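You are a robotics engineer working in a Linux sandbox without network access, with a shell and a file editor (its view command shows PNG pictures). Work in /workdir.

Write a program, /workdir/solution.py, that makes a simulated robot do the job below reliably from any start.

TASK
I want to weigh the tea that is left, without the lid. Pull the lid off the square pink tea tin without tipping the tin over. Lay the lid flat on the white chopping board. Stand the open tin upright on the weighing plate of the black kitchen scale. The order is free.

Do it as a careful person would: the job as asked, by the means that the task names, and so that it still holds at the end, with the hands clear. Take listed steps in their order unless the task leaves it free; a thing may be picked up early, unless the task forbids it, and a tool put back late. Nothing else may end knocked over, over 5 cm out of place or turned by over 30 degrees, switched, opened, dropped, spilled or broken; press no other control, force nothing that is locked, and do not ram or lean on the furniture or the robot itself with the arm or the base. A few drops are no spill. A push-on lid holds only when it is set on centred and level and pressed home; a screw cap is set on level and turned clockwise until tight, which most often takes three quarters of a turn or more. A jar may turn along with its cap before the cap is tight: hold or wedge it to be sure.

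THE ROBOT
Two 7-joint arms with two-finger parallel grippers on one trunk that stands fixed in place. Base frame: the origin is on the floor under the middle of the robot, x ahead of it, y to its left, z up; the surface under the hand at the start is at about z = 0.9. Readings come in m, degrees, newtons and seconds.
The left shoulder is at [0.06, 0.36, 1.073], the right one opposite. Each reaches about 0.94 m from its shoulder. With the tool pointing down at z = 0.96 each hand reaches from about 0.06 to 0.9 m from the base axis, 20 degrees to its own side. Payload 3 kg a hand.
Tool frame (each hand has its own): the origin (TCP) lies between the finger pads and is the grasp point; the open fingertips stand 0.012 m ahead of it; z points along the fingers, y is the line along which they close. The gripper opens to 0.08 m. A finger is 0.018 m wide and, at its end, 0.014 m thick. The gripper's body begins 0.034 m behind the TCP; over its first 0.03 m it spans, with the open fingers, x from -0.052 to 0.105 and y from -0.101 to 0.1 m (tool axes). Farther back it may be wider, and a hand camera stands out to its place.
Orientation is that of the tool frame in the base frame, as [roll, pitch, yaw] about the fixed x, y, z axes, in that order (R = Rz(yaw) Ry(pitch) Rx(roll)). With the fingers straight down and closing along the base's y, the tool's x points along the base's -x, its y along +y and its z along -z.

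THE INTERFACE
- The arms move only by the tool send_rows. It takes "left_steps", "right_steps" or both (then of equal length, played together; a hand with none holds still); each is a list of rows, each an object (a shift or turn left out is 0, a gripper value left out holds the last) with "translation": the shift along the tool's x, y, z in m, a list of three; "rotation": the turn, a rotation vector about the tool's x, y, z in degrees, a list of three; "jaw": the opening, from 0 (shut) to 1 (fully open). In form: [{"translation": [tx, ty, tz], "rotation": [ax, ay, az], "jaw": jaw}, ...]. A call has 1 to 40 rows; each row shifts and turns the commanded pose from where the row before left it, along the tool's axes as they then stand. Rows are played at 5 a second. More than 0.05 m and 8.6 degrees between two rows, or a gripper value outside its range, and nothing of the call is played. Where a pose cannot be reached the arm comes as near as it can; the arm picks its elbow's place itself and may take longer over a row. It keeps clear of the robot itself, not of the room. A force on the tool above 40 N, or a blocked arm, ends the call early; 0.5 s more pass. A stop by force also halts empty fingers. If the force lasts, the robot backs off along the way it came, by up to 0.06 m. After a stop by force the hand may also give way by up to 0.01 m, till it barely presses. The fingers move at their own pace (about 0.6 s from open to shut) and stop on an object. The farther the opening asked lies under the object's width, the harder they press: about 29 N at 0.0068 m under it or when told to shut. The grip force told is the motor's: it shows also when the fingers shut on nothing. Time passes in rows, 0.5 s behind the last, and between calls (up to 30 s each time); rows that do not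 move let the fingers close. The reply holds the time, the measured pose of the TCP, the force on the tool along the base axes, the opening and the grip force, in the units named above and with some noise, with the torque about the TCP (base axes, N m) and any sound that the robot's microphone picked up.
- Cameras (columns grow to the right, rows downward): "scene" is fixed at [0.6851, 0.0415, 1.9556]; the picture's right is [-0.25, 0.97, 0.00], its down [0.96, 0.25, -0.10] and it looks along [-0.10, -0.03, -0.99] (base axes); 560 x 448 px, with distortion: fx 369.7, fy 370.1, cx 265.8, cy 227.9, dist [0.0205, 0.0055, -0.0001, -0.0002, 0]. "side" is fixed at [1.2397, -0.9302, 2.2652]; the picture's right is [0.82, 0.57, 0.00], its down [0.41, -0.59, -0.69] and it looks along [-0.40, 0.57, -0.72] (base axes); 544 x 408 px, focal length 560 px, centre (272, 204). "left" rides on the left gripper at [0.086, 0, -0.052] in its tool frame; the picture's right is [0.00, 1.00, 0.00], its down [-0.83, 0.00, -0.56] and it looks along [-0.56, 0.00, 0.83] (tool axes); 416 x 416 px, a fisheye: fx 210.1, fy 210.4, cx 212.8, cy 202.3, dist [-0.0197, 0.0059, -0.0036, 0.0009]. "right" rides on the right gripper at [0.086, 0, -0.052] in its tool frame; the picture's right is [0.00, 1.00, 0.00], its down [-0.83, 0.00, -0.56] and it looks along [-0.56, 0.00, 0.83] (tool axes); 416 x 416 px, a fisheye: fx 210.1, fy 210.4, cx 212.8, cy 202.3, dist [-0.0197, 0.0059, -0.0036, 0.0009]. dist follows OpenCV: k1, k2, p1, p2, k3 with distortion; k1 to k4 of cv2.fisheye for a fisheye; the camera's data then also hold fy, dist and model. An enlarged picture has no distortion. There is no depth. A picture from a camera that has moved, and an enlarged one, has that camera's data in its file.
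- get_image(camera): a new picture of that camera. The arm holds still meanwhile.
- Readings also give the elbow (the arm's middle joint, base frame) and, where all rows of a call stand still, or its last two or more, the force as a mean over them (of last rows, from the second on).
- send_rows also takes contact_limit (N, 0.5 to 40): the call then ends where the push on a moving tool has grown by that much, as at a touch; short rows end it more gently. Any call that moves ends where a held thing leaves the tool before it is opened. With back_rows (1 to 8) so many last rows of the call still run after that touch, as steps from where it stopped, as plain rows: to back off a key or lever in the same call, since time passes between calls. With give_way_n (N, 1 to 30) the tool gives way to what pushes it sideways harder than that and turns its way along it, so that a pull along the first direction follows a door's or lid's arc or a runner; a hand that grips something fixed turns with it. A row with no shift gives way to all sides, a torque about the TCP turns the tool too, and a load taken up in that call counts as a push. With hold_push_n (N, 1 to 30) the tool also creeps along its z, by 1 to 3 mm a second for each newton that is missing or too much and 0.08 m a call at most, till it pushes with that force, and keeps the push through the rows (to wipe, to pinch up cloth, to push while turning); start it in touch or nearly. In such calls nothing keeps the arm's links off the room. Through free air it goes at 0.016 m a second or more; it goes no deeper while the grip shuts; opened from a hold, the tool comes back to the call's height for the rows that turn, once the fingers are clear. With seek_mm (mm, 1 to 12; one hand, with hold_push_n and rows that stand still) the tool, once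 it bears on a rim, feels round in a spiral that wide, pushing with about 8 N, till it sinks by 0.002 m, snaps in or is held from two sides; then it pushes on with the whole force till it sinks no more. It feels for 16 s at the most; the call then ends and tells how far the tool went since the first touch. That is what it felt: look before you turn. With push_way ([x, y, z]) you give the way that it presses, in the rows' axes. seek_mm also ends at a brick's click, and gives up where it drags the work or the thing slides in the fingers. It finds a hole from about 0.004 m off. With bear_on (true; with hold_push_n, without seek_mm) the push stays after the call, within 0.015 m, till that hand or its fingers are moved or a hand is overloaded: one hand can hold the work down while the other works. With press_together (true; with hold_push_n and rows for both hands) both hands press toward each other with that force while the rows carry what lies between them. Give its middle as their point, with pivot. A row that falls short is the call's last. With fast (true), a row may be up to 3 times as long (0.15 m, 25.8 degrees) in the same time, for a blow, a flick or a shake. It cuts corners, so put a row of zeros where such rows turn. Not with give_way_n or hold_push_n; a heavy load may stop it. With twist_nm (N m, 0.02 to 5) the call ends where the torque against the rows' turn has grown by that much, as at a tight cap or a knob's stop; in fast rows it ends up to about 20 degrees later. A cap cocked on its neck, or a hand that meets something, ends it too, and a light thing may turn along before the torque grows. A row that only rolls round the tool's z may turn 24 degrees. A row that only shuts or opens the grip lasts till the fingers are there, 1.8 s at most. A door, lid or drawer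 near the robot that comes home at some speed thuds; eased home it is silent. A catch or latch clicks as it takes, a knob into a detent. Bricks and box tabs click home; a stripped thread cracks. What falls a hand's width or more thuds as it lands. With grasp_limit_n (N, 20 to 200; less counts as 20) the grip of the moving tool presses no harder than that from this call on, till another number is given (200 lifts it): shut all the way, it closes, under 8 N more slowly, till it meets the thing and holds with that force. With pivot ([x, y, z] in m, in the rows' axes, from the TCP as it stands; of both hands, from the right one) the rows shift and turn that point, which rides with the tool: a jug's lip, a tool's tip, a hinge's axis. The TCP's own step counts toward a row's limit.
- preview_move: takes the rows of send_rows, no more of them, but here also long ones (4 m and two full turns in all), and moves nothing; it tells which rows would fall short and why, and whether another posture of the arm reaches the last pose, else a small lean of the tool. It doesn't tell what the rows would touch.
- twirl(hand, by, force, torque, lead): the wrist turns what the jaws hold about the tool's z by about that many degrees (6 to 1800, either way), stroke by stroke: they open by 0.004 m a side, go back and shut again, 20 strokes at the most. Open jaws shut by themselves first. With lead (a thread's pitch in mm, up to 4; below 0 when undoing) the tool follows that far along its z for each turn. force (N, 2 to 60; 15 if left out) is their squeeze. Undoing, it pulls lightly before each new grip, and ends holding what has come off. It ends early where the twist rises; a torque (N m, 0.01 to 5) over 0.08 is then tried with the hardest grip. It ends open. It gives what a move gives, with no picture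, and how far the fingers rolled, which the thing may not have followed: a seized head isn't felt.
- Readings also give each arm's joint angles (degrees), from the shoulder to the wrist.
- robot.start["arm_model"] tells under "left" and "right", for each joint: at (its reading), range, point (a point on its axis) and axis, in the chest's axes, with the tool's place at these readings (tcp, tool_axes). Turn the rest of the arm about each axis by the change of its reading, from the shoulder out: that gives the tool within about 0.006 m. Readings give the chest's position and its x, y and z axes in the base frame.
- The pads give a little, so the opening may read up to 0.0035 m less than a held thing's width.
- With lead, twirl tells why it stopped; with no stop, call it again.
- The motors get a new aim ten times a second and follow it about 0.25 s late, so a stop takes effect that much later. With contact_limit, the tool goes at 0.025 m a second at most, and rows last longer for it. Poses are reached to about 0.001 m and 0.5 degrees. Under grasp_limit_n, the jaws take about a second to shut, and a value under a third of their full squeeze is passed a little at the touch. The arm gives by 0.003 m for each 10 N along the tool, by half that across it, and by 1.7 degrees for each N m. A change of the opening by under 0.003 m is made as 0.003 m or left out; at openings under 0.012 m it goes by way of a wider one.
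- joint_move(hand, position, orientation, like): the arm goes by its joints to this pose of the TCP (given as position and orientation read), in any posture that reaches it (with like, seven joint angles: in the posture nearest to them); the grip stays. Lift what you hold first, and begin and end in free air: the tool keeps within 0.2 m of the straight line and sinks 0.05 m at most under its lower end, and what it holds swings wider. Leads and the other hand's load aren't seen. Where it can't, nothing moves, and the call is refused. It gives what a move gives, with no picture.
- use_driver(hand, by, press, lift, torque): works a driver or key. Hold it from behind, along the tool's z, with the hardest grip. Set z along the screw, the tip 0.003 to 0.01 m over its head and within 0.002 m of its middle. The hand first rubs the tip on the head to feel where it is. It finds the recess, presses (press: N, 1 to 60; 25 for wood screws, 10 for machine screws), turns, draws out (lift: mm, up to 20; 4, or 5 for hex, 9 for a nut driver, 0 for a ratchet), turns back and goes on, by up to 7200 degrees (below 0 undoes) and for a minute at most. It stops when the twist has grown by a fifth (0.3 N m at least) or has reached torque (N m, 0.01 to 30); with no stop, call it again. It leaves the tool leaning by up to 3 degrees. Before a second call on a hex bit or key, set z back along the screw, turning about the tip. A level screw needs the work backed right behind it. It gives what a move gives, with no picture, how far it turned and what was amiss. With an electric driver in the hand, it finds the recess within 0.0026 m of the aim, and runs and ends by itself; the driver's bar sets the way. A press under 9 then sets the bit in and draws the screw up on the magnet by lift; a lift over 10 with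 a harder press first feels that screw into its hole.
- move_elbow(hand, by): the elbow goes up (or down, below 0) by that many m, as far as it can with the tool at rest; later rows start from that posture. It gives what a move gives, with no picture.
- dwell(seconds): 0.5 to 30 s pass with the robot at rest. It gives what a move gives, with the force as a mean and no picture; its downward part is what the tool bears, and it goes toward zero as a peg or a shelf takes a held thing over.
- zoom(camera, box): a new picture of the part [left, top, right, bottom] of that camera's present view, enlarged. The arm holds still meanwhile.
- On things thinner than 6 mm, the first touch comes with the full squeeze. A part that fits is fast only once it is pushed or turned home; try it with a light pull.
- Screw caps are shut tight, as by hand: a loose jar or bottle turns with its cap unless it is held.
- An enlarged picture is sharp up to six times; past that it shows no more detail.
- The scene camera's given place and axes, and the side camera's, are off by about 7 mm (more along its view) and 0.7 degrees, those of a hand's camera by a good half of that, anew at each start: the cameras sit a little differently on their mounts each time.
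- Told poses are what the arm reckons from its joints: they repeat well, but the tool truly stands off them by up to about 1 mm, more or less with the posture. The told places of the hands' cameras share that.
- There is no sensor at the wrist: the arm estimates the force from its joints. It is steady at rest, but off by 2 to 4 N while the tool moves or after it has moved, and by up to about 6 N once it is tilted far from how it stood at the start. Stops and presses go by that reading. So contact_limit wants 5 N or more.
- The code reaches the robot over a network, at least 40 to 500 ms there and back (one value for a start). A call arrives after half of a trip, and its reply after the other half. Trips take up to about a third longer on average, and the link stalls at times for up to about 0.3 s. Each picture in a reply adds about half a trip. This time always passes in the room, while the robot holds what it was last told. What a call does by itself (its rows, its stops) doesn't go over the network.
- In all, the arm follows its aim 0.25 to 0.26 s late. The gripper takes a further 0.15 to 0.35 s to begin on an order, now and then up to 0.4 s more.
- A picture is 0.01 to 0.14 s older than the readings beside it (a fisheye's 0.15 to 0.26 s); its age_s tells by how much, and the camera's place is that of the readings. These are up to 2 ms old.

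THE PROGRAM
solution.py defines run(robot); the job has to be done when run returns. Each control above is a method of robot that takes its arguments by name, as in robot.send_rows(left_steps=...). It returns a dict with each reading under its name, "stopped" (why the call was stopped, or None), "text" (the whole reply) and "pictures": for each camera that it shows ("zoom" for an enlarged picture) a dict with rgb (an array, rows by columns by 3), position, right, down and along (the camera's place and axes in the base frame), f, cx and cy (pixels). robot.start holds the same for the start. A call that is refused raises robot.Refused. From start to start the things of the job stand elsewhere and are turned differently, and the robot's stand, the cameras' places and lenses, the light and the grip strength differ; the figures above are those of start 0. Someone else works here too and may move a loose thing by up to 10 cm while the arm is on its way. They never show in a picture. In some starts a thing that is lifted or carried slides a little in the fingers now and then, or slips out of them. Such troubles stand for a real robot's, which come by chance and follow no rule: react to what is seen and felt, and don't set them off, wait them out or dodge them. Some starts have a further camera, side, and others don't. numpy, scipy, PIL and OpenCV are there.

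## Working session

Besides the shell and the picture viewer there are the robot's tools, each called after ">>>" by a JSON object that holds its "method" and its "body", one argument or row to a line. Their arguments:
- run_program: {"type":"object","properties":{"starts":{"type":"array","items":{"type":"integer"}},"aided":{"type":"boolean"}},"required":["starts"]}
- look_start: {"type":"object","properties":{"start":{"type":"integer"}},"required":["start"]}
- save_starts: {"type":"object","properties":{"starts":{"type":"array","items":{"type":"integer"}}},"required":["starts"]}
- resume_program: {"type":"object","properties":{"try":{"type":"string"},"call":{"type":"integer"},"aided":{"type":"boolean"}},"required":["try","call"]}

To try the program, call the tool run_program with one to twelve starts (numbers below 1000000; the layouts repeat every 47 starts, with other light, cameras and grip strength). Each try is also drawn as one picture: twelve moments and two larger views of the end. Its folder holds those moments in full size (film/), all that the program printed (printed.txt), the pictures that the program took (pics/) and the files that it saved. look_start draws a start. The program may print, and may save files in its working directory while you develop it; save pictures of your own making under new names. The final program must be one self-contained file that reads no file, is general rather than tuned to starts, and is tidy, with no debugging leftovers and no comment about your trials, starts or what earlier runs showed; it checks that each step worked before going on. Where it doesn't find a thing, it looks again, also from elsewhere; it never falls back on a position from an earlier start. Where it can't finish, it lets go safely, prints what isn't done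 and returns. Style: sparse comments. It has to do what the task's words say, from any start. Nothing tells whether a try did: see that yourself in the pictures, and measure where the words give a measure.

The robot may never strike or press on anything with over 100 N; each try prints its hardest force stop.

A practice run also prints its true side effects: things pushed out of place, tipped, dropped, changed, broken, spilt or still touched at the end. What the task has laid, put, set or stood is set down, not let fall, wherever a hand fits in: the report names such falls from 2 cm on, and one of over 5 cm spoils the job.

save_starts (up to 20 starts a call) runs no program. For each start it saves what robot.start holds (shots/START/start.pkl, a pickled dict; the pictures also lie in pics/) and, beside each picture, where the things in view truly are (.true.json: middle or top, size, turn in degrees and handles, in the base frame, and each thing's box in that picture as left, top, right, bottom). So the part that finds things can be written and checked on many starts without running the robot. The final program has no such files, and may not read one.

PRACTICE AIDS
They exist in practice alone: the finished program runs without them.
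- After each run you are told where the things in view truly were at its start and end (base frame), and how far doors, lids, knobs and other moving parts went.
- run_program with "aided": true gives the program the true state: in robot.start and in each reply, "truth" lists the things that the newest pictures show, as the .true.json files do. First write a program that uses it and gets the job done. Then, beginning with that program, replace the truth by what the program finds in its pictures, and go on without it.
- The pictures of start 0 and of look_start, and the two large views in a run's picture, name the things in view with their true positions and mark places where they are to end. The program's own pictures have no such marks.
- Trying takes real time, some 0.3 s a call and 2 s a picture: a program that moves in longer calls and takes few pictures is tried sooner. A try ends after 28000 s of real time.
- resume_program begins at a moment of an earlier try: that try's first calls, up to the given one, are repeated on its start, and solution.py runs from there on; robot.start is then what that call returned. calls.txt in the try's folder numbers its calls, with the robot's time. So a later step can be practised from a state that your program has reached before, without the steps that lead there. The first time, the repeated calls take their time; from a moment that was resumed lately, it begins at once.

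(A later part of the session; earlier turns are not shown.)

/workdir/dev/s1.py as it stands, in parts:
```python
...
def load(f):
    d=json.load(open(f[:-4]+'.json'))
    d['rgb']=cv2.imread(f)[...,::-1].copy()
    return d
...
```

>>> {"method": "run_program", "body": {
  "starts": [294,295,296,297,298,299,300,301,302,303,304,305]
}}

```text
start 294: the program ran to its end; ended at 196 s after 123 calls; force stops 0; side effects: none; picture: runs/033_start294/film.png
truly, at the start (base frame, m): tea tin middle [0.559, -0.112, 0.956], turned -61.0 degrees; lid middle [0.559, -0.112, 1.007], turned -61.0 degrees; chopping board top [0.553, 0.262, 0.912], turned -67.0 degrees; kitchen scale pan top [0.858, 0.201, 0.918], turned -86.0 degrees; chopping board middle [0.553, 0.262, 0.906], turned -67.0 degrees; deep china bowl middle [0.768, -0.212, 0.926], turned -90.0 degrees; glass sugar bowl middle [0.82, -0.339, 0.926], turned -90.0 degrees; spoon middle [0.732, -0.465, 0.909], turned 85.0 degrees; teaspoon middle [0.768, -0.115, 0.907], turned -10.0 degrees; kitchen scale tare button middle [0.758, 0.139, 0.919], slid to -0.0 (shut 0.0, open 0.002); saffron box lid middle [0.897, -0.299, 0.93], turned -92.0 degrees; smoked glass bowl middle [0.889, -0.209, 0.926], turned -90.0 degrees; saffron box middle [0.896, -0.298, 0.925], turned -92.0 degrees; fluted glass bowl middle [0.859, -0.444, 0.928], turned -90.0 degrees; grape middle [0.928, -0.262, 0.927], turned -90.0 degrees; grape middle [0.935, -0.284, 0.933], turned -90.0 degrees
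truly, at the end (base frame, m): tea tin middle [0.859, 0.193, 0.974], turned -39.0 degrees; lid middle [0.556, 0.211, 0.921], turned -68.0 degrees; chopping board top [0.553, 0.262, 0.912], turned -67.0 degrees; kitchen scale pan top [0.858, 0.201, 0.918], turned -86.0 degrees; spoon middle [0.732, -0.465, 0.909], turned 85.0 degrees
truly, parts that move: kitchen scale tare button slides from 0 (shut) to 2 (open) mm: -0 at the start, -0 to -0 on the way, -0 at the end; second counter drawer slides from 0 (shut) to 475 (open) mm: 0 at the start, 0 to 0 on the way, 0 at the end; baking cupboard door turns from 0 (shut) to 108 (open) degrees: 0 at the start, 0 to 0 on the way, 0 at the end
Done: the open tin stands on the scale and the lid lies on the board.

start 295: the program ran to its end; ended at 262 s after 156 calls; force stops 0; side effects: none; picture: runs/033_start295/film.png
truly, at the start (base frame, m): tea tin middle [0.516, -0.227, 0.956], turned 22.0 degrees; lid middle [0.516, -0.227, 1.007], turned 22.0 degrees; chopping board top [0.496, 0.196, 0.912], turned -72.0 degrees; kitchen scale pan top [0.808, 0.201, 0.918], turned -86.0 degrees; chopping board middle [0.496, 0.196, 0.906], turned -72.0 degrees; deep china bowl middle [0.718, -0.212, 0.926], turned -90.0 degrees; kitchen scale tare button middle [0.708, 0.139, 0.919], slid to -0.0 (shut 0.0, open 0.002); spoon middle [0.682, -0.465, 0.909], turned 85.0 degrees; glass sugar bowl middle [0.77, -0.339, 0.926], turned -90.0 degrees; teaspoon middle [0.718, -0.115, 0.907], turned -10.0 degrees; kitchen scale middle [0.79, 0.2, 0.909], turned -86.0 degrees; saffron box lid middle [0.847, -0.299, 0.93], turned -92.0 degrees; smoked glass bowl middle [0.839, -0.209, 0.926], turned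 -90.0 degrees; saffron box middle [0.846, -0.298, 0.925], turned -92.0 degrees
truly, at the end (base frame, m): tea tin middle [0.805, 0.193, 0.974], turned 47.0 degrees; lid middle [0.492, 0.206, 0.921], turned 17.0 degrees; chopping board top [0.496, 0.196, 0.912], turned -72.0 degrees; kitchen scale pan top [0.808, 0.201, 0.918], turned -86.0 degrees; spoon middle [0.682, -0.465, 0.909], turned 85.0 degrees
truly, parts that move: kitchen scale tare button slides from 0 (shut) to 2 (open) mm: -0 at the start, -0 to -0 on the way, -0 at the end
Done: the open tin stands on the scale and the lid lies on the board.

start 296: the program ran to its end; ended at 247 s after 157 calls; force stops 1, the hardest at 40 N; side effects: none; picture: runs/033_start296/film.png
truly, at the start (base frame, m): tea tin middle [0.625, -0.424, 0.956], turned 143.0 degrees; lid middle [0.625, -0.424, 1.007], turned 143.0 degrees; chopping board top [0.543, 0.113, 0.912], turned 111.0 degrees; kitchen scale pan top [0.858, 0.201, 0.918], turned -86.0 degrees; kitchen scale tare button middle [0.758, 0.139, 0.919], slid to -0.0 (shut 0.0, open 0.002); chopping board middle [0.543, 0.113, 0.906], turned 111.0 degrees; kitchen scale middle [0.84, 0.2, 0.909], turned -86.0 degrees; teaspoon middle [0.768, -0.115, 0.907], turned -10.0 degrees; ladle middle [0.83, 0.365, 0.93], turned -2.0 degrees; spoon middle [0.732, -0.465, 0.909], turned 85.0 degrees; cream china bowl middle [0.895, -0.107, 0.919], turned -90.0 degrees; deep china bowl middle [0.768, -0.212, 0.926], turned -90.0 degrees; banana middle [1.012, 0.2, 0.919], turned -90.0 degrees; glass sugar bowl middle [0.82, -0.339, 0.926], turned -90.0 degrees
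truly, at the end (base frame, m): tea tin middle [0.855, 0.197, 0.974], turned -130.0 degrees; lid middle [0.539, 0.123, 0.921], turned -158.0 degrees; chopping board top [0.543, 0.113, 0.912], turned 111.0 degrees; kitchen scale pan top [0.858, 0.201, 0.918], turned -86.0 degrees; spoon middle [0.732, -0.465, 0.909], turned 85.0 degrees
truly, parts that move: kitchen scale tare button slides from 0 (shut) to 2 (open) mm: -0 at the start, -0 to -0 on the way, -0 at the end
Done: the open tin stands on the scale and the lid lies on the board.

start 297: the program ran to its end; ended at 231 s after 141 calls; force stops 0; side effects: none; picture: runs/033_start297/film.png
truly, at the start (base frame, m): tea tin middle [0.613, -0.238, 0.956], turned 173.0 degrees; lid middle [0.613, -0.238, 1.007], turned 173.0 degrees; chopping board top [0.578, 0.13, 0.912], turned -95.0 degrees; kitchen scale pan top [0.858, 0.201, 0.918], turned -86.0 degrees; deep china bowl middle [0.768, -0.212, 0.926], turned -90.0 degrees; chopping board middle [0.578, 0.13, 0.906], turned -95.0 degrees; glass sugar bowl middle [0.82, -0.339, 0.926], turned -90.0 degrees; spoon middle [0.732, -0.465, 0.909], turned 85.0 degrees; teaspoon middle [0.768, -0.115, 0.907], turned -10.0 degrees; saffron box lid middle [0.897, -0.299, 0.93], turned -92.0 degrees; smoked glass bowl middle [0.889, -0.209, 0.926], turned -90.0 degrees; saffron box middle [0.896, -0.298, 0.925], turned -92.0 degrees; fluted glass bowl middle [0.859, -0.444, 0.928], turned -90.0 degrees; kitchen scale tare button middle [0.758, 0.139, 0.919], slid to -0.0 (shut 0.0, open 0.002); grape middle [0.928, -0.262, 0.927], turned -90.0 degrees; apple middle [0.93, -0.353, 0.944], turned -90.0 degrees
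truly, at the end (base frame, m): tea tin middle [0.854, 0.197, 0.974], turned -133.0 degrees; lid middle [0.58, 0.14, 0.921], turned 176.0 degrees; chopping board top [0.578, 0.13, 0.912], turned -95.0 degrees; kitchen scale pan top [0.858, 0.201, 0.918], turned -86.0 degrees; spoon middle [0.732, -0.465, 0.909], turned 85.0 degrees
truly, parts that move: kitchen scale tare button slides from 0 (shut) to 2 (open) mm: -0 at the start, -0 to -0 on the way, -0 at the end
Done: the open tin stands on the scale and the lid lies on the board.

start 298: the program ran to its end; ended at 249 s after 154 calls; force stops 0; side effects: none; picture: runs/033_start298/film.png
truly, at the start (base frame, m): tea tin middle [0.462, -0.353, 0.956], turned 44.0 degrees; lid middle [0.462, -0.353, 1.007], turned 44.0 degrees; chopping board top [0.539, 0.192, 0.912], turned -86.0 degrees; kitchen scale pan top [0.808, 0.201, 0.918], turned -86.0 degrees; spoon middle [0.682, -0.465, 0.909], turned 85.0 degrees; deep china bowl middle [0.718, -0.212, 0.926], turned -90.0 degrees; chopping board middle [0.539, 0.192, 0.906], turned -86.0 degrees; glass sugar bowl middle [0.77, -0.339, 0.926], turned -90.0 degrees; kitchen scale tare button middle [0.708, 0.139, 0.919], slid to -0.0 (shut 0.0, open 0.002); fluted glass bowl middle [0.809, -0.444, 0.928], turned -90.0 degrees; teaspoon middle [0.718, -0.115, 0.907], turned -10.0 degrees; top counter drawer middle [0.632, -0.4, 0.771], slid to 0.0 (shut 0.0, open 0.475); kitchen scale middle [0.79, 0.2, 0.909], turned -86.0 degrees; saffron box lid middle [0.847, -0.299, 0.93], turned -92.0 degrees; saffron box middle [0.846, -0.298, 0.925], turned -92.0 degrees; smoked glass bowl middle [0.839, -0.209, 0.926], turned -90.0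 degrees
truly, at the end (base frame, m): tea tin middle [0.816, 0.203, 0.974], turned 52.0 degrees; lid middle [0.543, 0.203, 0.921], turned 5.0 degrees; chopping board top [0.539, 0.192, 0.912], turned -86.0 degrees; kitchen scale pan top [0.808, 0.201, 0.918], turned -86.0 degrees; spoon middle [0.682, -0.465, 0.909], turned 85.0 degrees
truly, parts that move: kitchen scale tare button slides from 0 (shut) to 2 (open) mm: -0 at the start, -0 to -0 on the way, -0 at the end; top counter drawer slides from 0 (shut) to 475 (open) mm: 0 at the start, 0 to 0 on the way, 0 at the end; second counter drawer slides from 0 (shut) to 475 (open) mm: 0 at the start, 0 to 0 on the way, 0 at the end; baking cupboard door turns from 0 (shut) to 108 (open) degrees: 0 at the start, 0 to 0 on the way, 0 at the end
Done: the open tin stands on the scale and the lid lies on the board.

start 299: the program ran to its end; ended at 205 s after 129 calls; force stops 0; side effects: none; picture: runs/033_start299/film.png
truly, at the start (base frame, m): tea tin middle [0.55, -0.207, 0.956], turned -127.0 degrees; lid middle [0.55, -0.207, 1.007], turned -127.0 degrees; chopping board top [0.535, 0.094, 0.912], turned 92.0 degrees; kitchen scale pan top [0.858, 0.151, 0.918], turned -86.0 degrees; spoon middle [0.732, -0.515, 0.909], turned 85.0 degrees; deep china bowl middle [0.768, -0.262, 0.926], turned -90.0 degrees; glass sugar bowl middle [0.82, -0.388, 0.926], turned -90.0 degrees; chopping board middle [0.535, 0.094, 0.906], turned 92.0 degrees; kitchen scale tare button middle [0.758, 0.089, 0.919], slid to -0.0 (shut 0.0, open 0.002); fluted glass bowl middle [0.859, -0.493, 0.928], turned -90.0 degrees; kitchen scale middle [0.84, 0.15, 0.909], turned -86.0 degrees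; saffron box lid middle [0.897, -0.349, 0.93], turned -92.0 degrees; ladle middle [0.83, 0.315, 0.93], turned -2.0 degrees; saffron box middle [0.896, -0.348, 0.925], turned -92.0 degrees; teaspoon middle [0.768, -0.165, 0.907], turned -10.0 degrees; smoked glass bowl middle [0.889, -0.258, 0.926], turned -90.0 degrees
truly, at the end (base frame, m): tea tin middle [0.858, 0.14, 0.974], turned -40.0 degrees; lid middle [0.536, 0.106, 0.921], turned -86.0 degrees; chopping board top [0.535, 0.094, 0.912], turned 92.0 degrees; kitchen scale pan top [0.858, 0.151, 0.918], turned -86.0 degrees; spoon middle [0.732, -0.515, 0.909], turned 85.0 degrees
truly, parts that move: kitchen scale tare button slides from 0 (shut) to 2 (open) mm: -0 at the start, -0 to -0 on the way, -0 at the end; top counter drawer slides from 0 (shut) to 475 (open) mm: 0 at the start, 0 to 0 on the way, 0 at the end; second counter drawer slides from 0 (shut) to 475 (open) mm: 0 at the start, 0 to 0 on the way, 0 at the end; baking cupboard door turns from 0 (shut) to 108 (open) degrees: 0 at the start, 0 to 0 on the way, 0 at the end
Done: the open tin stands on the scale and the lid lies on the board.

start 300: the program ran to its end; ended at 199 s after 121 calls; force stops 0; side effects: none; picture: runs/033_start300/film.png
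truly, at the start (base frame, m): tea tin middle [0.595, -0.152, 0.956], turned -167.0 degrees; lid middle [0.595, -0.152, 1.007], turned -167.0 degrees; chopping board top [0.592, 0.122, 0.912], turned -79.0 degrees; kitchen scale pan top [0.908, 0.201, 0.918], turned -86.0 degrees; chopping board middle [0.592, 0.122, 0.906], turned -79.0 degrees; kitchen scale tare button middle [0.808, 0.139, 0.919], slid to -0.0 (shut 0.0, open 0.002); kitchen scale middle [0.89, 0.2, 0.909], turned -86.0 degrees; ladle middle [0.88, 0.365, 0.93], turned -2.0 degrees; deep china bowl middle [0.818, -0.212, 0.926], turned -90.0 degrees
truly, at the end (base frame, m): tea tin middle [0.903, 0.197, 0.974], turned -128.0 degrees; lid middle [0.59, 0.133, 0.921], turned -168.0 degrees; chopping board top [0.592, 0.122, 0.912], turned -79.0 degrees; kitchen scale pan top [0.908, 0.201, 0.918], turned -86.0 degrees
truly, parts that move: kitchen scale tare button slides from 0 (shut) to 2 (open) mm: -0 at the start, -0 to -0 on the way, -0 at the end; top counter drawer slides from 0 (shut) to 475 (open) mm: 0 at the start, 0 to 0 on the way, 0 at the end; second counter drawer slides from 0 (shut) to 475 (open) mm: 0 at the start, 0 to 0 on the way, 0 at the end; baking cupboard door turns from 0 (shut) to 108 (open) degrees: 0 at the start, 0 to 0 on the way, 0 at the end
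Done: the open tin stands on the scale and the lid lies on the board.

start 301: the program ran to its end; ended at 266 s after 156 calls; force stops 0; side effects: none; picture: runs/033_start301/film.png
truly, at the start (base frame, m): tea tin middle [0.526, -0.116, 0.956], turned -30.0 degrees; lid middle [0.526, -0.116, 1.007], turned -30.0 degrees; chopping board top [0.59, 0.218, 0.912], turned -98.0 degrees; kitchen scale pan top [0.858, 0.251, 0.918], turned -86.0 degrees; chopping board middle [0.59, 0.218, 0.906], turned -98.0 degrees; deep china bowl middle [0.768, -0.162, 0.926], turned -90.0 degrees; spoon middle [0.732, -0.415, 0.909], turned 85.0 degrees; glass sugar bowl middle [0.82, -0.289, 0.926], turned -90.0 degrees; kitchen scale tare button middle [0.758, 0.189, 0.919], slid to -0.0 (shut 0.0, open 0.002); teaspoon middle [0.768, -0.065, 0.907], turned -10.0 degrees
truly, at the end (base frame, m): tea tin middle [0.855, 0.246, 0.974], turned 50.0 degrees; lid middle [0.584, 0.191, 0.921], turned -8.0 degrees; chopping board top [0.59, 0.218, 0.912], turned -98.0 degrees; kitchen scale pan top [0.858, 0.251, 0.918], turned -86.0 degrees; spoon middle [0.732, -0.415, 0.909], turned 85.0 degrees
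truly, parts that move: kitchen scale tare button slides from 0 (shut) to 2 (open) mm: -0 at the start, -0 to -0 on the way, -0 at the end
Done: the open tin stands on the scale and the lid lies on the board.

start 302: the program ran to its end; ended at 229 s after 137 calls; force stops 0; side effects: none; picture: runs/033_start302/film.png
truly, at the start (base frame, m): tea tin middle [0.512, -0.376, 0.956], turned 50.0 degrees; lid middle [0.512, -0.376, 1.007], turned 50.0 degrees; chopping board top [0.539, -0.014, 0.912], turned -76.0 degrees; kitchen scale pan top [0.858, 0.201, 0.918], turned -86.0 degrees; chopping board middle [0.539, -0.014, 0.906], turned -76.0 degrees; kitchen scale tare button middle [0.758, 0.139, 0.919], slid to -0.0 (shut 0.0, open 0.002); spoon middle [0.732, -0.465, 0.909], turned 85.0 degrees; teaspoon middle [0.768, -0.115, 0.907], turned -10.0 degrees; deep china bowl middle [0.768, -0.212, 0.926], turned -90.0 degrees; glass sugar bowl middle [0.82, -0.339, 0.926], turned -90.0 degrees
truly, at the end (base frame, m): tea tin middle [0.857, 0.201, 0.974], turned 138.0 degrees; lid middle [0.541, -0.004, 0.921], turned 104.0 degrees; chopping board top [0.539, -0.014, 0.912], turned -76.0 degrees; kitchen scale pan top [0.858, 0.201, 0.918], turned -86.0 degrees; spoon middle [0.732, -0.465, 0.909], turned 85.0 degrees
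truly, parts that move: kitchen scale tare button slides from 0 (shut) to 2 (open) mm: -0 at the start, -0 to -0 on the way, -0 at the end; top counter drawer slides from 0 (shut) to 475 (open) mm: 0 at the start, 0 to 0 on the way, 0 at the end
Done: the open tin stands on the scale and the lid lies on the board.

start 303: the program ran to its end; ended at 250 s after 149 calls; force stops 0; side effects: none; picture: runs/033_start303/film.png
truly, at the start (base frame, m): tea tin middle [0.623, -0.316, 0.956], turned 92.0 degrees; lid middle [0.623, -0.316, 1.007], turned 92.0 degrees; chopping board top [0.557, 0.106, 0.912], turned 86.0 degrees; kitchen scale pan top [0.858, 0.201, 0.918], turned -86.0 degrees; kitchen scale tare button middle [0.758, 0.139, 0.919], slid to -0.0 (shut 0.0, open 0.002); chopping board middle [0.557, 0.106, 0.906], turned 86.0 degrees; kitchen scale middle [0.84, 0.2, 0.909], turned -86.0 degrees; teaspoon middle [0.768, -0.115, 0.907], turned -10.0 degrees; deep china bowl middle [0.768, -0.212, 0.926], turned -90.0 degrees; spoon middle [0.732, -0.465, 0.909], turned 85.0 degrees; cream china bowl middle [0.895, -0.106, 0.919], turned -90.0 degrees; glass sugar bowl middle [0.82, -0.338, 0.926], turned -90.0 degrees; ladle middle [0.83, 0.365, 0.93], turned -2.0 degrees
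truly, at the end (base frame, m): tea tin middle [0.853, 0.198, 0.974], turned 138.0 degrees; lid middle [0.556, 0.108, 0.921], turned 86.0 degrees; chopping board top [0.557, 0.106, 0.912], turned 86.0 degrees; kitchen scale pan top [0.858, 0.201, 0.918], turned -86.0 degrees; spoon middle [0.732, -0.465, 0.909], turned 85.0 degrees
truly, parts that move: kitchen scale tare button slides from 0 (shut) to 2 (open) mm: -0 at the start, -0 to -0 on the way, -0 at the end; top counter drawer slides from 0 (shut) to 475 (open) mm: 0 at the start, 0 to 0 on the way, 0 at the end
Done: the open tin stands on the scale and the lid lies on the board.

start 304: the program ran to its end; ended at 276 s after 166 calls; force stops 0; side effects: none; picture: runs/033_start304/film.png
truly, at the start (base frame, m): tea tin middle [0.559, -0.131, 0.956], turned -107.0 degrees; lid middle [0.559, -0.131, 1.007], turned -107.0 degrees; chopping board top [0.553, 0.249, 0.912], turned 93.0 degrees; kitchen scale pan top [0.858, 0.201, 0.918], turned -86.0 degrees; chopping board middle [0.553, 0.249, 0.906], turned 93.0 degrees; deep china bowl middle [0.768, -0.212, 0.926], turned -90.0 degrees; kitchen scale tare button middle [0.758, 0.139, 0.919], slid to -0.0 (shut 0.0, open 0.002); glass sugar bowl middle [0.82, -0.338, 0.926], turned -90.0 degrees; teaspoon middle [0.768, -0.115, 0.907], turned -10.0 degrees; spoon middle [0.732, -0.465, 0.909], turned 85.0 degrees; kitchen scale middle [0.84, 0.2, 0.909], turned -86.0 degrees; smoked glass bowl middle [0.889, -0.208, 0.926], turned -90.0 degrees; saffron box lid middle [0.897, -0.299, 0.93], turned -92.0 degrees; ladle middle [0.83, 0.365, 0.93], turned -2.0 degrees; saffron box middle [0.896, -0.298, 0.925], turned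 -92.0 degrees; grape middle [0.929, -0.262, 0.927], turned -90.0 degrees
truly, at the end (base frame, m): tea tin middle [0.854, 0.198, 0.974], turned -42.0 degrees; lid middle [0.535, 0.22, 0.921], turned -88.0 degrees; chopping board top [0.553, 0.249, 0.912], turned 93.0 degrees; kitchen scale pan top [0.858, 0.201, 0.918], turned -86.0 degrees; spoon middle [0.732, -0.465, 0.909], turned 85.0 degrees
truly, parts that move: kitchen scale tare button slides from 0 (shut) to 2 (open) mm: -0 at the start, -0 to -0 on the way, -0 at the end; top counter drawer slides from 0 (shut) to 475 (open) mm: 0 at the start, 0 to 0 on the way, 0 at the end; second counter drawer slides from 0 (shut) to 475 (open) mm: 0 at the start, 0 to 0 on the way, 0 at the end; baking cupboard door turns from 0 (shut) to 108 (open) degrees: 0 at the start, 0 to 0 on the way, 0 at the end
Done: the open tin stands on the scale and the lid lies on the board.

start 305: the program ran to its end; ended at 321 s after 164 calls; force stops 0; side effects: none; picture: runs/033_start305/film.png
truly, at the start (base frame, m): tea tin middle [0.502, -0.36, 0.956], turned 49.0 degrees; lid middle [0.502, -0.36, 1.007], turned 49.0 degrees; chopping board top [0.607, 0.073, 0.912], turned -90.0 degrees; kitchen scale pan top [0.858, 0.151, 0.918], turned -86.0 degrees; chopping board middle [0.607, 0.073, 0.906], turned -90.0 degrees; kitchen scale tare button middle [0.758, 0.089, 0.919], slid to -0.0 (shut 0.0, open 0.002); kitchen scale middle [0.84, 0.15, 0.909], turned -86.0 degrees; deep china bowl middle [0.768, -0.262, 0.926], turned -90.0 degrees; ladle middle [0.83, 0.315, 0.93], turned -2.0 degrees
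truly, at the end (base frame, m): tea tin middle [0.857, 0.151, 0.974], turned 50.0 degrees; lid middle [0.609, 0.085, 0.921], turned 0.0 degrees; chopping board top [0.607, 0.073, 0.912], turned -90.0 degrees; kitchen scale pan top [0.858, 0.151, 0.918], turned -86.0 degrees; spoon middle [0.732, -0.515, 0.909], turned 85.0 degrees
truly, parts that move: kitchen scale tare button slides from 0 (shut) to 2 (open) mm: -0 at the start, -0 to -0 on the way, -0 at the end
Done: the open tin stands on the scale and the lid lies on the board.
```

```bash
cd /workdir; cat dev/wrap.py; cat dev/rep.py; cat dev/main.py dev/wrap.py > solution.py
```

```text
# ======== development wrapper ========
import pickle, sys, traceback
_run = run
_log = None
_known = {}
_DATA = []
def _f(a, n=3): return np.round(np.array(a, float), n).tolist()
def _who():
    f = sys._getframe(2); names = []
    while f:
        if isinstance(f.f_locals.get('self'), Job) and f.f_code.co_name[0] != '<': names.append(f.f_code.co_name)
        f = f.f_back
    return '/'.join(names[::-1][-3:])
def _note(*a): print(*a, file=_log, flush=True)
class _Robot:
    def __init__(s, r):
        s.r = r; s.start = r.start; s.Refused = r.Refused; s.last = r.start; s.truth(r.start); s.hook = None
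    def truth(s, r):
        for x in r.get('truth') or []: _known[x['name'] + ('_top' if 'top' in x else '')] = x
    def send_rows(s, **k):
        r = s.r.send_rows(**k); s.truth(r); s.last = r
        h = 'left' if 'left_steps' in k else 'right'; rows = k[h + '_steps']
        extra = [x[:60] for x in r['text'].split('\n') if not x.startswith(('left', 'right', 'chest', 'time', 'stopped', 'stops so'))]
        rel = ''
        for n in ('tea tin', 'lid'):
            if n in _known:
                d = (np.array(_known[n]['centre']) - r[h + '_position']) @ Rotation.from_euler('xyz', r[h + '_orientation'], degrees=True).as_matrix()
                if np.linalg.norm(d) < 0.06 and (n == 'lid') == (abs(abs(r[h + '_orientation'][0]) - 180) < 20 and abs(r[h + '_orientation'][1]) < 30): rel += f" {n}{_f(d * 1000, 1)}t{_known[n]['tilt']}"
        st = r['stopped'] or ''
        q = np.array(r[h + '_joint angles']); rg = np.array(s.start['arm_model'][h]['range']); mg = np.minimum(q - rg[:, 0], rg[:, 1] - q)
        if mg.min() < 8: rel += f' LIMIT q{mg.argmin() + 1} {mg.min():.0f}'
        _note(f"{r['time_s']:.1f} {_who()} {h[0]} {'J' if 'jaw' in rows[0] else ''}{_f(r[h + '_position'] @ _FR[0], 4)} w{r[h + '_grip_width']}{rel}", 'touch' if 'as much as' in st and 'other arm' not in st else st[:110], extra or '')
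        return r
    def get_image(s, camera):
        r = s.r.get_image(camera=camera); s.truth(r)
        _DATA.append(dict(tag=_who(), cam=camera, pic=r['pictures'][camera], known=dict(_known), t=s.last['time_s']))
        return r
def _traced(name, show):
    fn = globals()[name]
    def g(*a, **k):
        out = fn(*a, **k); _note('   ', name, f'#{len(_DATA) - 1}', show(out)); return out
    globals()[name] = g
_FR = [np.eye(3)]
_tf = Job.turn_frame
def _turn(self, yaw):
    _tf(self, yaw); _FR[0] = self.link.frame; _note('FRAME', yaw)
Job.turn_frame = _turn
def _err(name, p):
    return f" err{_f((_FR[0] @ p - _known[name].get('top', _known[name].get('centre'))) * 1000, 1)}" if name in _known else ''
_traced('find_mount', lambda o: f'{_f(o[0], 2)} {o[1]}')
for _n, _t in (('find_board', 'chopping board_top'), ('find_scale', 'kitchen scale'), ('find_lid', 'lid'), ('measure_lid', 'lid')):
    _traced(_n, lambda o, t=_t: f'{_f(o.centre, 4)} yaw{o.yaw:.1f} s{o.score:.2f}' + _err(t, o.centre - (0.009 * UP if t != 'chopping board_top' else 0)))
_traced('fit_tin', lambda o: f'{_f(o.foot)} lean{lean(o):.0f} s{o.score:.2f}' + _err('tea tin', o.foot + 0.0563 * o.axes[:, 2]))
_mv = Hand.move
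def _move_checked(self, position, axes=None, speed=0.2, touch=None):
    ok = _mv(self, position, axes, speed, touch)
    e = np.linalg.norm(self.position - position); a = 0 if axes is None else np.degrees(Rotation.from_matrix(self.axes.T @ axes).magnitude())
    if ok and (e > 0.004 or a > 2): _note('SHORT', self.name, _f(position), f'{e * 1000:.0f}mm {a:.0f}deg')
    return ok
Hand.move = _move_checked
def run(robot):
    global _log
    _FR[0] = np.eye(3)
    _log = open('log.txt', 'w')
    try: _run(_Robot(robot))
    except Exception: traceback.print_exc(file=sys.stdout)
    finally: pickle.dump(_DATA, open('data.pkl', 'wb'))
import sys,glob,re
for d in sorted(glob.glob(f'/workdir/runs/{sys.argv[1]}_start*'),key=lambda d:int(d.split('start')[1])):
    L=open(d+'/log.txt').read().split('\n')
    g=lambda p:[l for l in L if re.search(p,l)]
    tl=g(r'take_lid [rl] \[.*touch'); 
    offs=[(re.search(r'lid\[(.*?)\]',l).group(1).split(', ')[1:] if 'lid[' in l else '?') for l in tl]
    sc=lambda n:[re.search(r' s(\S+)',l).group(1) for l in g(n)]
    print(d.split('/')[-1],open(d+'/printed.txt').read().strip()[:150 if 'Done:' not in open(d+'/printed.txt').read() else 4],'| touches',' '.join('/'.join(o) for o in offs),'| grips',len(g(r'take_lid [rl] J.*w0.07[67]')),'lidslips',len(g('left the tool')),'regrips',len(g('retake_tin/grip_tin l J')),'\n   board',*sc('find_board'),'scale',*sc('find_scale'),'mount',*[l.split()[-1] for l in g('find_mount')],'minfit',min(sc('fit_tin') or ['-']), 'short',len(g('SHORT')),'limit',len(g('LIMIT')),'stops',[l[:60] for l in g('stopped') if 'left the tool' not in l])
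```

>>> {"method": "run_program", "body": {
  "starts": [296,305,304],
  "aided": true
}}

```text
start 296: the program ran to its end; ended at 279 s after 178 calls; force stops 0; side effects: none; picture: runs/034_start296/film.png
truly, at the start (base frame, m): tea tin middle [0.625, -0.424, 0.956], turned 143.0 degrees; lid middle [0.625, -0.424, 1.007], turned 143.0 degrees; chopping board top [0.543, 0.113, 0.912], turned 111.0 degrees; kitchen scale pan top [0.858, 0.201, 0.918], turned -86.0 degrees; kitchen scale tare button middle [0.758, 0.139, 0.919], slid to -0.0 (shut 0.0, open 0.002); chopping board middle [0.543, 0.113, 0.906], turned 111.0 degrees; kitchen scale middle [0.84, 0.2, 0.909], turned -86.0 degrees; teaspoon middle [0.768, -0.115, 0.907], turned -10.0 degrees; ladle middle [0.83, 0.365, 0.93], turned -2.0 degrees; spoon middle [0.732, -0.465, 0.909], turned 85.0 degrees; cream china bowl middle [0.895, -0.107, 0.919], turned -90.0 degrees; deep china bowl middle [0.768, -0.212, 0.926], turned -90.0 degrees; banana middle [1.012, 0.2, 0.919], turned -90.0 degrees; glass sugar bowl middle [0.82, -0.339, 0.926], turned -90.0 degrees
truly, at the end (base frame, m): tea tin middle [0.855, 0.197, 0.974], turned -130.0 degrees; lid middle [0.54, 0.122, 0.921], turned -158.0 degrees; chopping board top [0.543, 0.113, 0.912], turned 111.0 degrees; kitchen scale pan top [0.858, 0.201, 0.918], turned -86.0 degrees; spoon middle [0.732, -0.465, 0.909], turned 85.0 degrees
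truly, parts that move: kitchen scale tare button slides from 0 (shut) to 2 (open) mm: -0 at the start, -0 to -0 on the way, -0 at the end
Done: the open tin stands on the scale and the lid lies on the board.

start 305: the program ran to its end; ended at 352 s after 179 calls; force stops 0; side effects: none; picture: runs/034_start305/film.png
truly, at the start (base frame, m): tea tin middle [0.502, -0.36, 0.956], turned 49.0 degrees; lid middle [0.502, -0.36, 1.007], turned 49.0 degrees; chopping board top [0.607, 0.073, 0.912], turned -90.0 degrees; kitchen scale pan top [0.858, 0.151, 0.918], turned -86.0 degrees; chopping board middle [0.607, 0.073, 0.906], turned -90.0 degrees; kitchen scale tare button middle [0.758, 0.089, 0.919], slid to -0.0 (shut 0.0, open 0.002); kitchen scale middle [0.84, 0.15, 0.909], turned -86.0 degrees; deep china bowl middle [0.768, -0.262, 0.926], turned -90.0 degrees; ladle middle [0.83, 0.315, 0.93], turned -2.0 degrees
truly, at the end (base frame, m): tea tin middle [0.857, 0.15, 0.974], turned 49.0 degrees; lid middle [0.608, 0.085, 0.921], turned 0.0 degrees; chopping board top [0.607, 0.073, 0.912], turned -90.0 degrees; kitchen scale pan top [0.858, 0.151, 0.918], turned -86.0 degrees; spoon middle [0.732, -0.515, 0.909], turned 85.0 degrees
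truly, parts that move: kitchen scale tare button slides from 0 (shut) to 2 (open) mm: -0 at the start, -0 to -0 on the way, -0 at the end
Done: the open tin stands on the scale and the lid lies on the board.

start 304: the program ran to its end; ended at 248 s after 142 calls; force stops 0; side effects: none; picture: runs/034_start304/film.png
truly, at the start (base frame, m): tea tin middle [0.559, -0.131, 0.956], turned -107.0 degrees; lid middle [0.559, -0.131, 1.007], turned -107.0 degrees; chopping board top [0.553, 0.249, 0.912], turned 93.0 degrees; kitchen scale pan top [0.858, 0.201, 0.918], turned -86.0 degrees; chopping board middle [0.553, 0.249, 0.906], turned 93.0 degrees; deep china bowl middle [0.768, -0.212, 0.926], turned -90.0 degrees; kitchen scale tare button middle [0.758, 0.139, 0.919], slid to -0.0 (shut 0.0, open 0.002); glass sugar bowl middle [0.82, -0.338, 0.926], turned -90.0 degrees; teaspoon middle [0.768, -0.115, 0.907], turned -10.0 degrees; spoon middle [0.732, -0.465, 0.909], turned 85.0 degrees; kitchen scale middle [0.84, 0.2, 0.909], turned -86.0 degrees; smoked glass bowl middle [0.889, -0.208, 0.926], turned -90.0 degrees; saffron box lid middle [0.897, -0.299, 0.93], turned -92.0 degrees; ladle middle [0.83, 0.365, 0.93], turned -2.0 degrees; saffron box middle [0.896, -0.298, 0.925], turned -92.0 degrees; grape middle [0.929, -0.262, 0.927], turned -90.0 degrees
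truly, at the end (base frame, m): tea tin middle [0.854, 0.197, 0.974], turned -43.0 degrees; lid middle [0.535, 0.231, 0.921], turned -88.0 degrees; chopping board top [0.553, 0.249, 0.912], turned 93.0 degrees; kitchen scale pan top [0.858, 0.201, 0.918], turned -86.0 degrees; spoon middle [0.732, -0.465, 0.909], turned 85.0 degrees
truly, parts that move: kitchen scale tare button slides from 0 (shut) to 2 (open) mm: -0 at the start, -0 to -0 on the way, -0 at the end; top counter drawer slides from 0 (shut) to 475 (open) mm: 0 at the start, 0 to 0 on the way, 0 at the end; second counter drawer slides from 0 (shut) to 475 (open) mm: 0 at the start, 0 to 0 on the way, 0 at the end; baking cupboard door turns from 0 (shut) to 108 (open) degrees: 0 at the start, 0 to 0 on the way, 0 at the end
Done: the open tin stands on the scale and the lid lies on the board.
```

```bash
cd /workdir; python3 dev/rep.py 034; python3 - <<'E'
import glob,json,numpy as np
d='runs/033_start296'
L=[l.split() for l in open(d+'/calls.txt')]
pics=[f for f in sorted(glob.glob(d+'/pics/*.json')) if not f.split('/')[-1].startswith('000')]
t0=0;k=0;out=[]
for l in L:
    if not l or not l[0].isdigit(): continue
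    t=float(l[1])
    if l[3]=='get_image':
        j=json.load(open(pics[k])); out.append(f"[{l[0]} {pics[k].split('/')[-1][:5]} {np.round(j['position'],2).tolist()}]\n"); k+=1
    else: out.append(f"{l[0]}:{t-t0:.1f}")
    t0=t
print(' '.join(out))
E
```

```text
034_start296 Done | touches -1.1/21.6 0.6/18.6 0.9/18.6 1.0/18.6 0.6/18.8 | grips 4 lidslips 2 regrips 1 
   board 0.97 0.97 0.97 0.96 0.97 scale 0.91 0.91 0.88 0.60 0.82 0.83 mount 762 955 minfit 0.78 short 0 limit 0 stops []
034_start304 Done | touches -0.3/18.1 0.2/19.9 | grips 2 lidslips 0 regrips 1 
   board 0.97 0.97 0.97 0.96 0.97 scale 0.90 0.87 0.86 0.80 0.81 0.83 mount 731 1134 minfit 0.72 short 0 limit 0 stops []
034_start305 Done | touches 0.0/18.5 -0.3/18.5 -1.6/21.3 0.6/18.2 | grips 3 lidslips 1 regrips 1 
   board 0.98 0.98 0.98 0.97 0.98 scale 0.90 0.81 0.85 0.80 0.80 0.81 mount 969 731 minfit 0.75 short 0 limit 0 stops []
1:2.0 2:2.1 [3 003_l [0.51, 0.2, 1.37]]
 4:3.0 [5 006_l [0.51, 0.43, 1.25]]
 6:2.7 [7 008_l [0.59, 0.32, 1.2]]
 8:2.2 [9 011_l [0.5, 0.18, 1.37]]
 10:4.2 11:1.3 [12 015_l [0.5, 0.18, 1.37]]
 13:2.7 [14 017_r [0.51, -0.28, 1.21]]
 15:2.7 [16 020_r [0.48, -0.34, 1.23]]
 17:2.4 [18 022_r [0.57, -0.25, 1.29]]
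 19:5.9 20:1.2 [21 026_r [0.57, -0.25, 1.29]]
 22:2.5 [23 028_r [0.48, -0.34, 1.23]]
 24:2.1 [25 031_r [0.61, -0.43, 1.18]]
 26:1.7 27:1.4 28:1.2 29:2.3 30:1.2 31:0.8 32:1.4 33:1.7 [34 042_r [0.62, -0.43, 1.18]]
 35:1.7 36:1.4 37:1.2 38:2.5 39:1.0 40:1.7 41:3.8 42:1.3 43:1.6 44:1.2 45:1.6 [46 057_r [0.51, -0.24, 1.18]]
 47:1.9 [48 059_r [0.57, -0.25, 1.29]]
 49:2.6 [50 061_r [0.48, -0.34, 1.23]]
 51:2.2 [52 064_r [0.61, -0.43, 1.18]]
 53:1.7 54:1.4 55:1.3 56:2.6 57:1.2 58:1.6 59:3.8 60:2.7 61:1.3 62:1.6 63:1.4 64:1.6 [65 080_r [0.51, -0.25, 1.18]]
 66:1.7 67:1.4 68:1.2 69:2.6 70:1.0 71:3.0 [72 089_l [0.5, 0.18, 1.37]]
 73:3.9 74:2.8 75:3.9 76:1.2 77:3.0 78:1.6 79:1.9 80:2.7 [81 100_l [0.51, -0.17, 1.06]]
 82:2.6 [83 103_l [0.51, -0.17, 1.08]]
 84:2.6 [85 105_l [0.53, -0.14, 1.08]]
 86:2.4 [87 107_l [0.54, -0.1, 1.08]]
 88:2.9 [89 110_l [0.55, -0.06, 1.08]]
 90:2.6 [91 112_l [0.56, -0.02, 1.08]]
 92:2.6 [93 114_l [0.57, 0.01, 1.08]]
 94:2.6 [95 117_l [0.58, 0.05, 1.08]]
 96:2.6 [97 119_l [0.58, 0.09, 1.08]]
 98:2.8 [99 121_l [0.59, 0.12, 1.08]]
 100:1.8 [101 123_l [0.59, 0.12, 1.08]]
 102:2.7 [103 126_l [0.6, 0.16, 1.08]]
 104:2.0 [105 128_l [0.6, 0.16, 1.09]]
 106:2.5 [107 130_l [0.61, 0.19, 1.09]]
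 108:2.6 [109 132_l [0.62, 0.23, 1.09]]
 [110 133_s [0.65, -0.26, 1.96]]
 [111 134_l [0.62, 0.23, 1.09]]
 112:2.4 [113 136_l [0.65, 0.23, 1.09]]
 114:2.3 [115 138_l [0.68, 0.23, 1.09]]
 116:2.1 [117 140_l [0.71, 0.23, 1.09]]
 118:1.9 [119 143_l [0.71, 0.23, 1.1]]
 120:2.1 [121 145_l [0.74, 0.23, 1.1]]
 122:2.5 [123 147_l [0.77, 0.23, 1.1]]
 124:2.3 [125 149_l [0.79, 0.23, 1.1]]
 126:2.1 [127 152_l [0.81, 0.24, 1.1]]
 128:3.0 129:1.0 130:2.6 [131 156_l [0.75, 0.28, 1.09]]
 132:2.1 [133 158_l [0.74, 0.3, 1.17]]
 134:4.2 135:4.9 136:3.0 [137 163_l [0.49, 0.18, 1.37]]
 138:1.5 [139 165_l [0.49, 0.18, 1.37]]
 140:1.2 141:3.0 142:1.6 143:7.0 144:2.4 145:1.3 146:1.6 147:1.9 148:1.6 [149 177_r [0.55, 0.03, 1.25]]
 150:4.5 151:3.0 [152 181_l [0.49, 0.18, 1.37]]
 153:1.6 [154 183_l [0.5, 0.18, 1.37]]
 155:1.2 156:0.8 157:3.0
```

View /workdir/runs/033_start296/film.png

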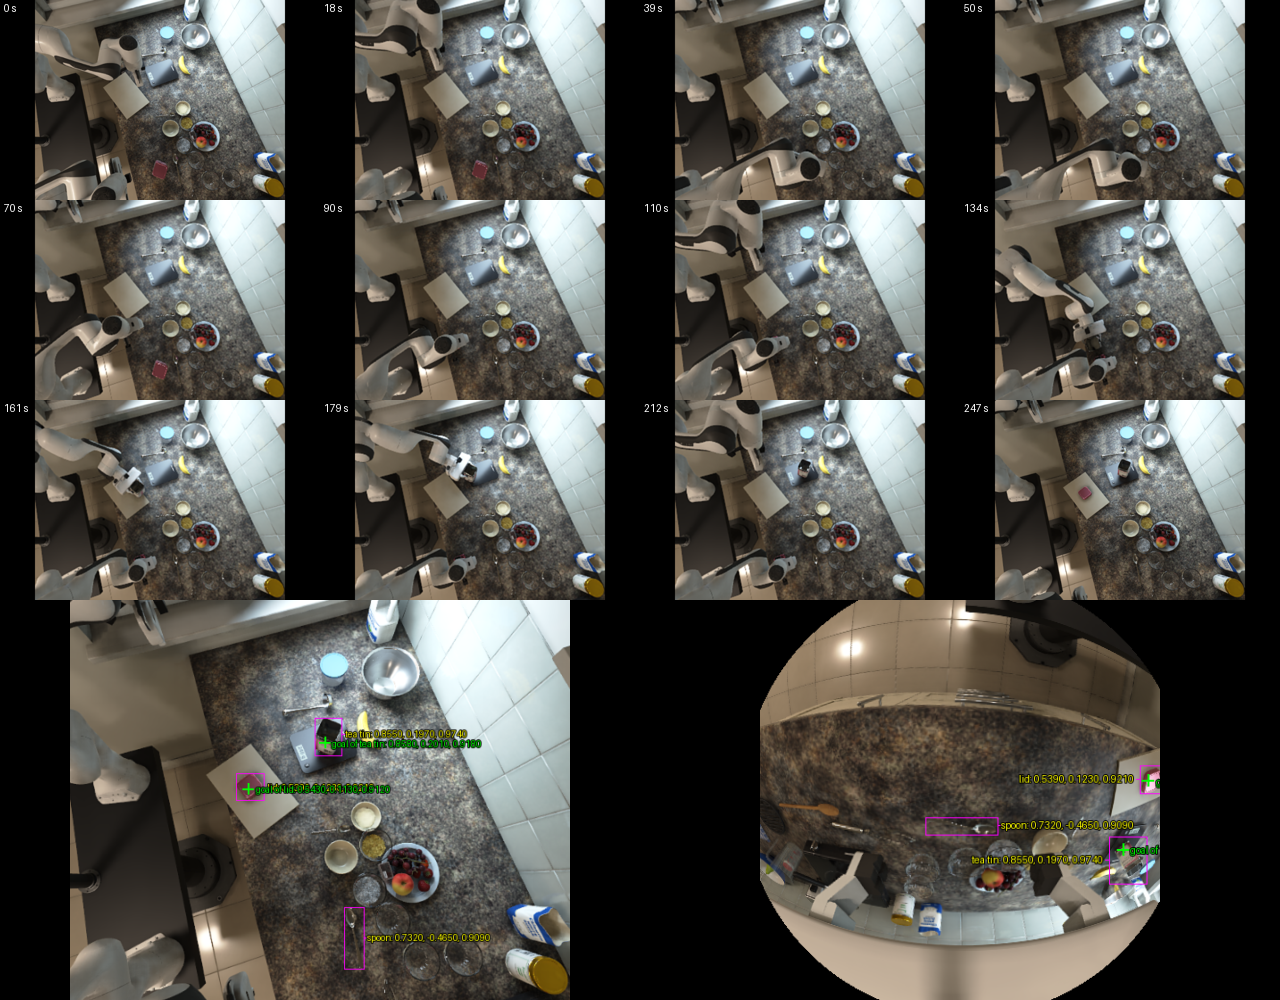

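```bash
cd /workdir; cat > solution.py <<'E'
def run(robot):
    print('\n'.join(l for l in robot.start['text'].split('\n') if not l.startswith(('left', 'chest', 'right_joint', 'right_elbow'))))
E
```

```text
(no output)
```

>>> {"method": "resume_program", "body": {
  "try": "033_start296",
  "call": 31
}}

```text
start 296: the program ran to its end; ended at 47 s after 0 calls; force stops 0; side effects: tea tin/cap is still touched; picture: runs/035_start296/film.png
truly, at the start (base frame, m): tea tin middle [0.625, -0.424, 0.956], turned 143.0 degrees; lid middle [0.625, -0.424, 1.007], turned 143.0 degrees; chopping board top [0.543, 0.113, 0.912], turned 111.0 degrees; kitchen scale pan top [0.858, 0.201, 0.918], turned -86.0 degrees; kitchen scale tare button middle [0.758, 0.139, 0.919], slid to -0.0 (shut 0.0, open 0.002); chopping board middle [0.543, 0.113, 0.906], turned 111.0 degrees; kitchen scale middle [0.84, 0.2, 0.909], turned -86.0 degrees; teaspoon middle [0.768, -0.115, 0.907], turned -10.0 degrees; ladle middle [0.83, 0.365, 0.93], turned -2.0 degrees; spoon middle [0.732, -0.465, 0.909], turned 85.0 degrees; cream china bowl middle [0.895, -0.107, 0.919], turned -90.0 degrees; deep china bowl middle [0.768, -0.212, 0.926], turned -90.0 degrees; banana middle [1.012, 0.2, 0.919], turned -90.0 degrees; glass sugar bowl middle [0.82, -0.339, 0.926], turned -90.0 degrees
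truly, at the end (base frame, m): tea tin middle [0.625, -0.424, 0.957], turned 143.0 degrees; lid middle [0.626, -0.424, 1.007], turned 143.0 degrees; chopping board top [0.543, 0.113, 0.912], turned 111.0 degrees; kitchen scale pan top [0.858, 0.201, 0.918], turned -86.0 degrees; spoon middle [0.732, -0.465, 0.909], turned 85.0 degrees; glass sugar bowl middle [0.82, -0.339, 0.926], turned -90.0 degrees; fluted glass bowl middle [0.859, -0.444, 0.928], turned -90.0 degrees; deep china bowl middle [0.768, -0.212, 0.926], turned -90.0 degrees; saffron box lid middle [0.897, -0.299, 0.93], turned -92.0 degrees; saffron box middle [0.896, -0.298, 0.925], turned -92.0 degrees; apple middle [0.93, -0.353, 0.944], turned -90.0 degrees; fluted glass bowl middle [0.9, -0.575, 0.928], turned -83.0 degrees; grape middle [0.925, -0.315, 0.914], turned -90.0 degrees; grape middle [0.935, -0.284, 0.933], turned -90.0 degrees; smoked glass bowl middle [0.889, -0.209, 0.926], turned -90.0 degrees; grape middle [0.928, -0.262, 0.927], turned -90.0 degrees
truly, parts that move: kitchen scale tare button slides from 0 (shut) to 2 (open) mm: -0 at the start, -0 to -0 on the way, -0 at the end; top counter drawer slides from 0 (shut) to 475 (open) mm: 0 at the start, 0 to 0 on the way, 0 at the end
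time_s: 47.3
right_position: [0.6243, -0.4231, 1.0283]
right_orientation: [-179.9, 0.0, -126.4]
right_force: [-1.4, -1.3, 5.0]
right_mean force: [-1.38, -1.27, 4.97]
right_moment: [-0.14, -0.13, -0.01]
right_grip_width: 0.0798
right_finger_force: 0.1
right joints allow a turn about the tool's z of: [180.0, -150.0]
```

>>> {"method": "resume_program", "body": {
  "try": "033_start296",
  "call": 30
}}

```text
start 296: the program ran to its end; ended at 47 s after 0 calls; force stops 0; side effects: tea tin/cap is still touched; picture: runs/036_start296/film.png
truly, at the start (base frame, m): tea tin middle [0.625, -0.424, 0.956], turned 143.0 degrees; lid middle [0.625, -0.424, 1.007], turned 143.0 degrees; chopping board top [0.543, 0.113, 0.912], turned 111.0 degrees; kitchen scale pan top [0.858, 0.201, 0.918], turned -86.0 degrees; kitchen scale tare button middle [0.758, 0.139, 0.919], slid to -0.0 (shut 0.0, open 0.002); chopping board middle [0.543, 0.113, 0.906], turned 111.0 degrees; kitchen scale middle [0.84, 0.2, 0.909], turned -86.0 degrees; teaspoon middle [0.768, -0.115, 0.907], turned -10.0 degrees; ladle middle [0.83, 0.365, 0.93], turned -2.0 degrees; spoon middle [0.732, -0.465, 0.909], turned 85.0 degrees; cream china bowl middle [0.895, -0.107, 0.919], turned -90.0 degrees; deep china bowl middle [0.768, -0.212, 0.926], turned -90.0 degrees; banana middle [1.012, 0.2, 0.919], turned -90.0 degrees; glass sugar bowl middle [0.82, -0.339, 0.926], turned -90.0 degrees
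truly, at the end (base frame, m): tea tin middle [0.625, -0.424, 0.957], turned 143.0 degrees; lid middle [0.626, -0.424, 1.007], turned 143.0 degrees; chopping board top [0.543, 0.113, 0.912], turned 111.0 degrees; kitchen scale pan top [0.858, 0.201, 0.918], turned -86.0 degrees; spoon middle [0.732, -0.465, 0.909], turned 85.0 degrees; glass sugar bowl middle [0.82, -0.339, 0.926], turned -90.0 degrees; fluted glass bowl middle [0.859, -0.444, 0.928], turned -90.0 degrees; deep china bowl middle [0.768, -0.212, 0.926], turned -90.0 degrees; saffron box lid middle [0.897, -0.299, 0.93], turned -92.0 degrees; saffron box middle [0.896, -0.298, 0.925], turned -92.0 degrees; apple middle [0.93, -0.353, 0.944], turned -90.0 degrees; fluted glass bowl middle [0.9, -0.575, 0.928], turned -83.0 degrees; grape middle [0.925, -0.315, 0.914], turned -90.0 degrees; grape middle [0.935, -0.284, 0.933], turned -90.0 degrees; smoked glass bowl middle [0.889, -0.209, 0.926], turned -90.0 degrees; grape middle [0.928, -0.262, 0.927], turned -90.0 degrees
truly, parts that move: kitchen scale tare button slides from 0 (shut) to 2 (open) mm: -0 at the start, -0 to -0 on the way, -0 at the end; top counter drawer slides from 0 (shut) to 475 (open) mm: 0 at the start, 0 to 0 on the way, 0 at the end
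time_s: 46.5
right_position: [0.6245, -0.4233, 1.0284]
right_orientation: [-179.9, 0.0, -126.4]
right_force: [-1.4, -1.2, 4.9]
right_moment: [-0.14, -0.15, -0.01]
right_grip_width: 0.0798
right_finger_force: 0.1
right joints allow a turn about the tool's z of: [180.0, -150.0]
```

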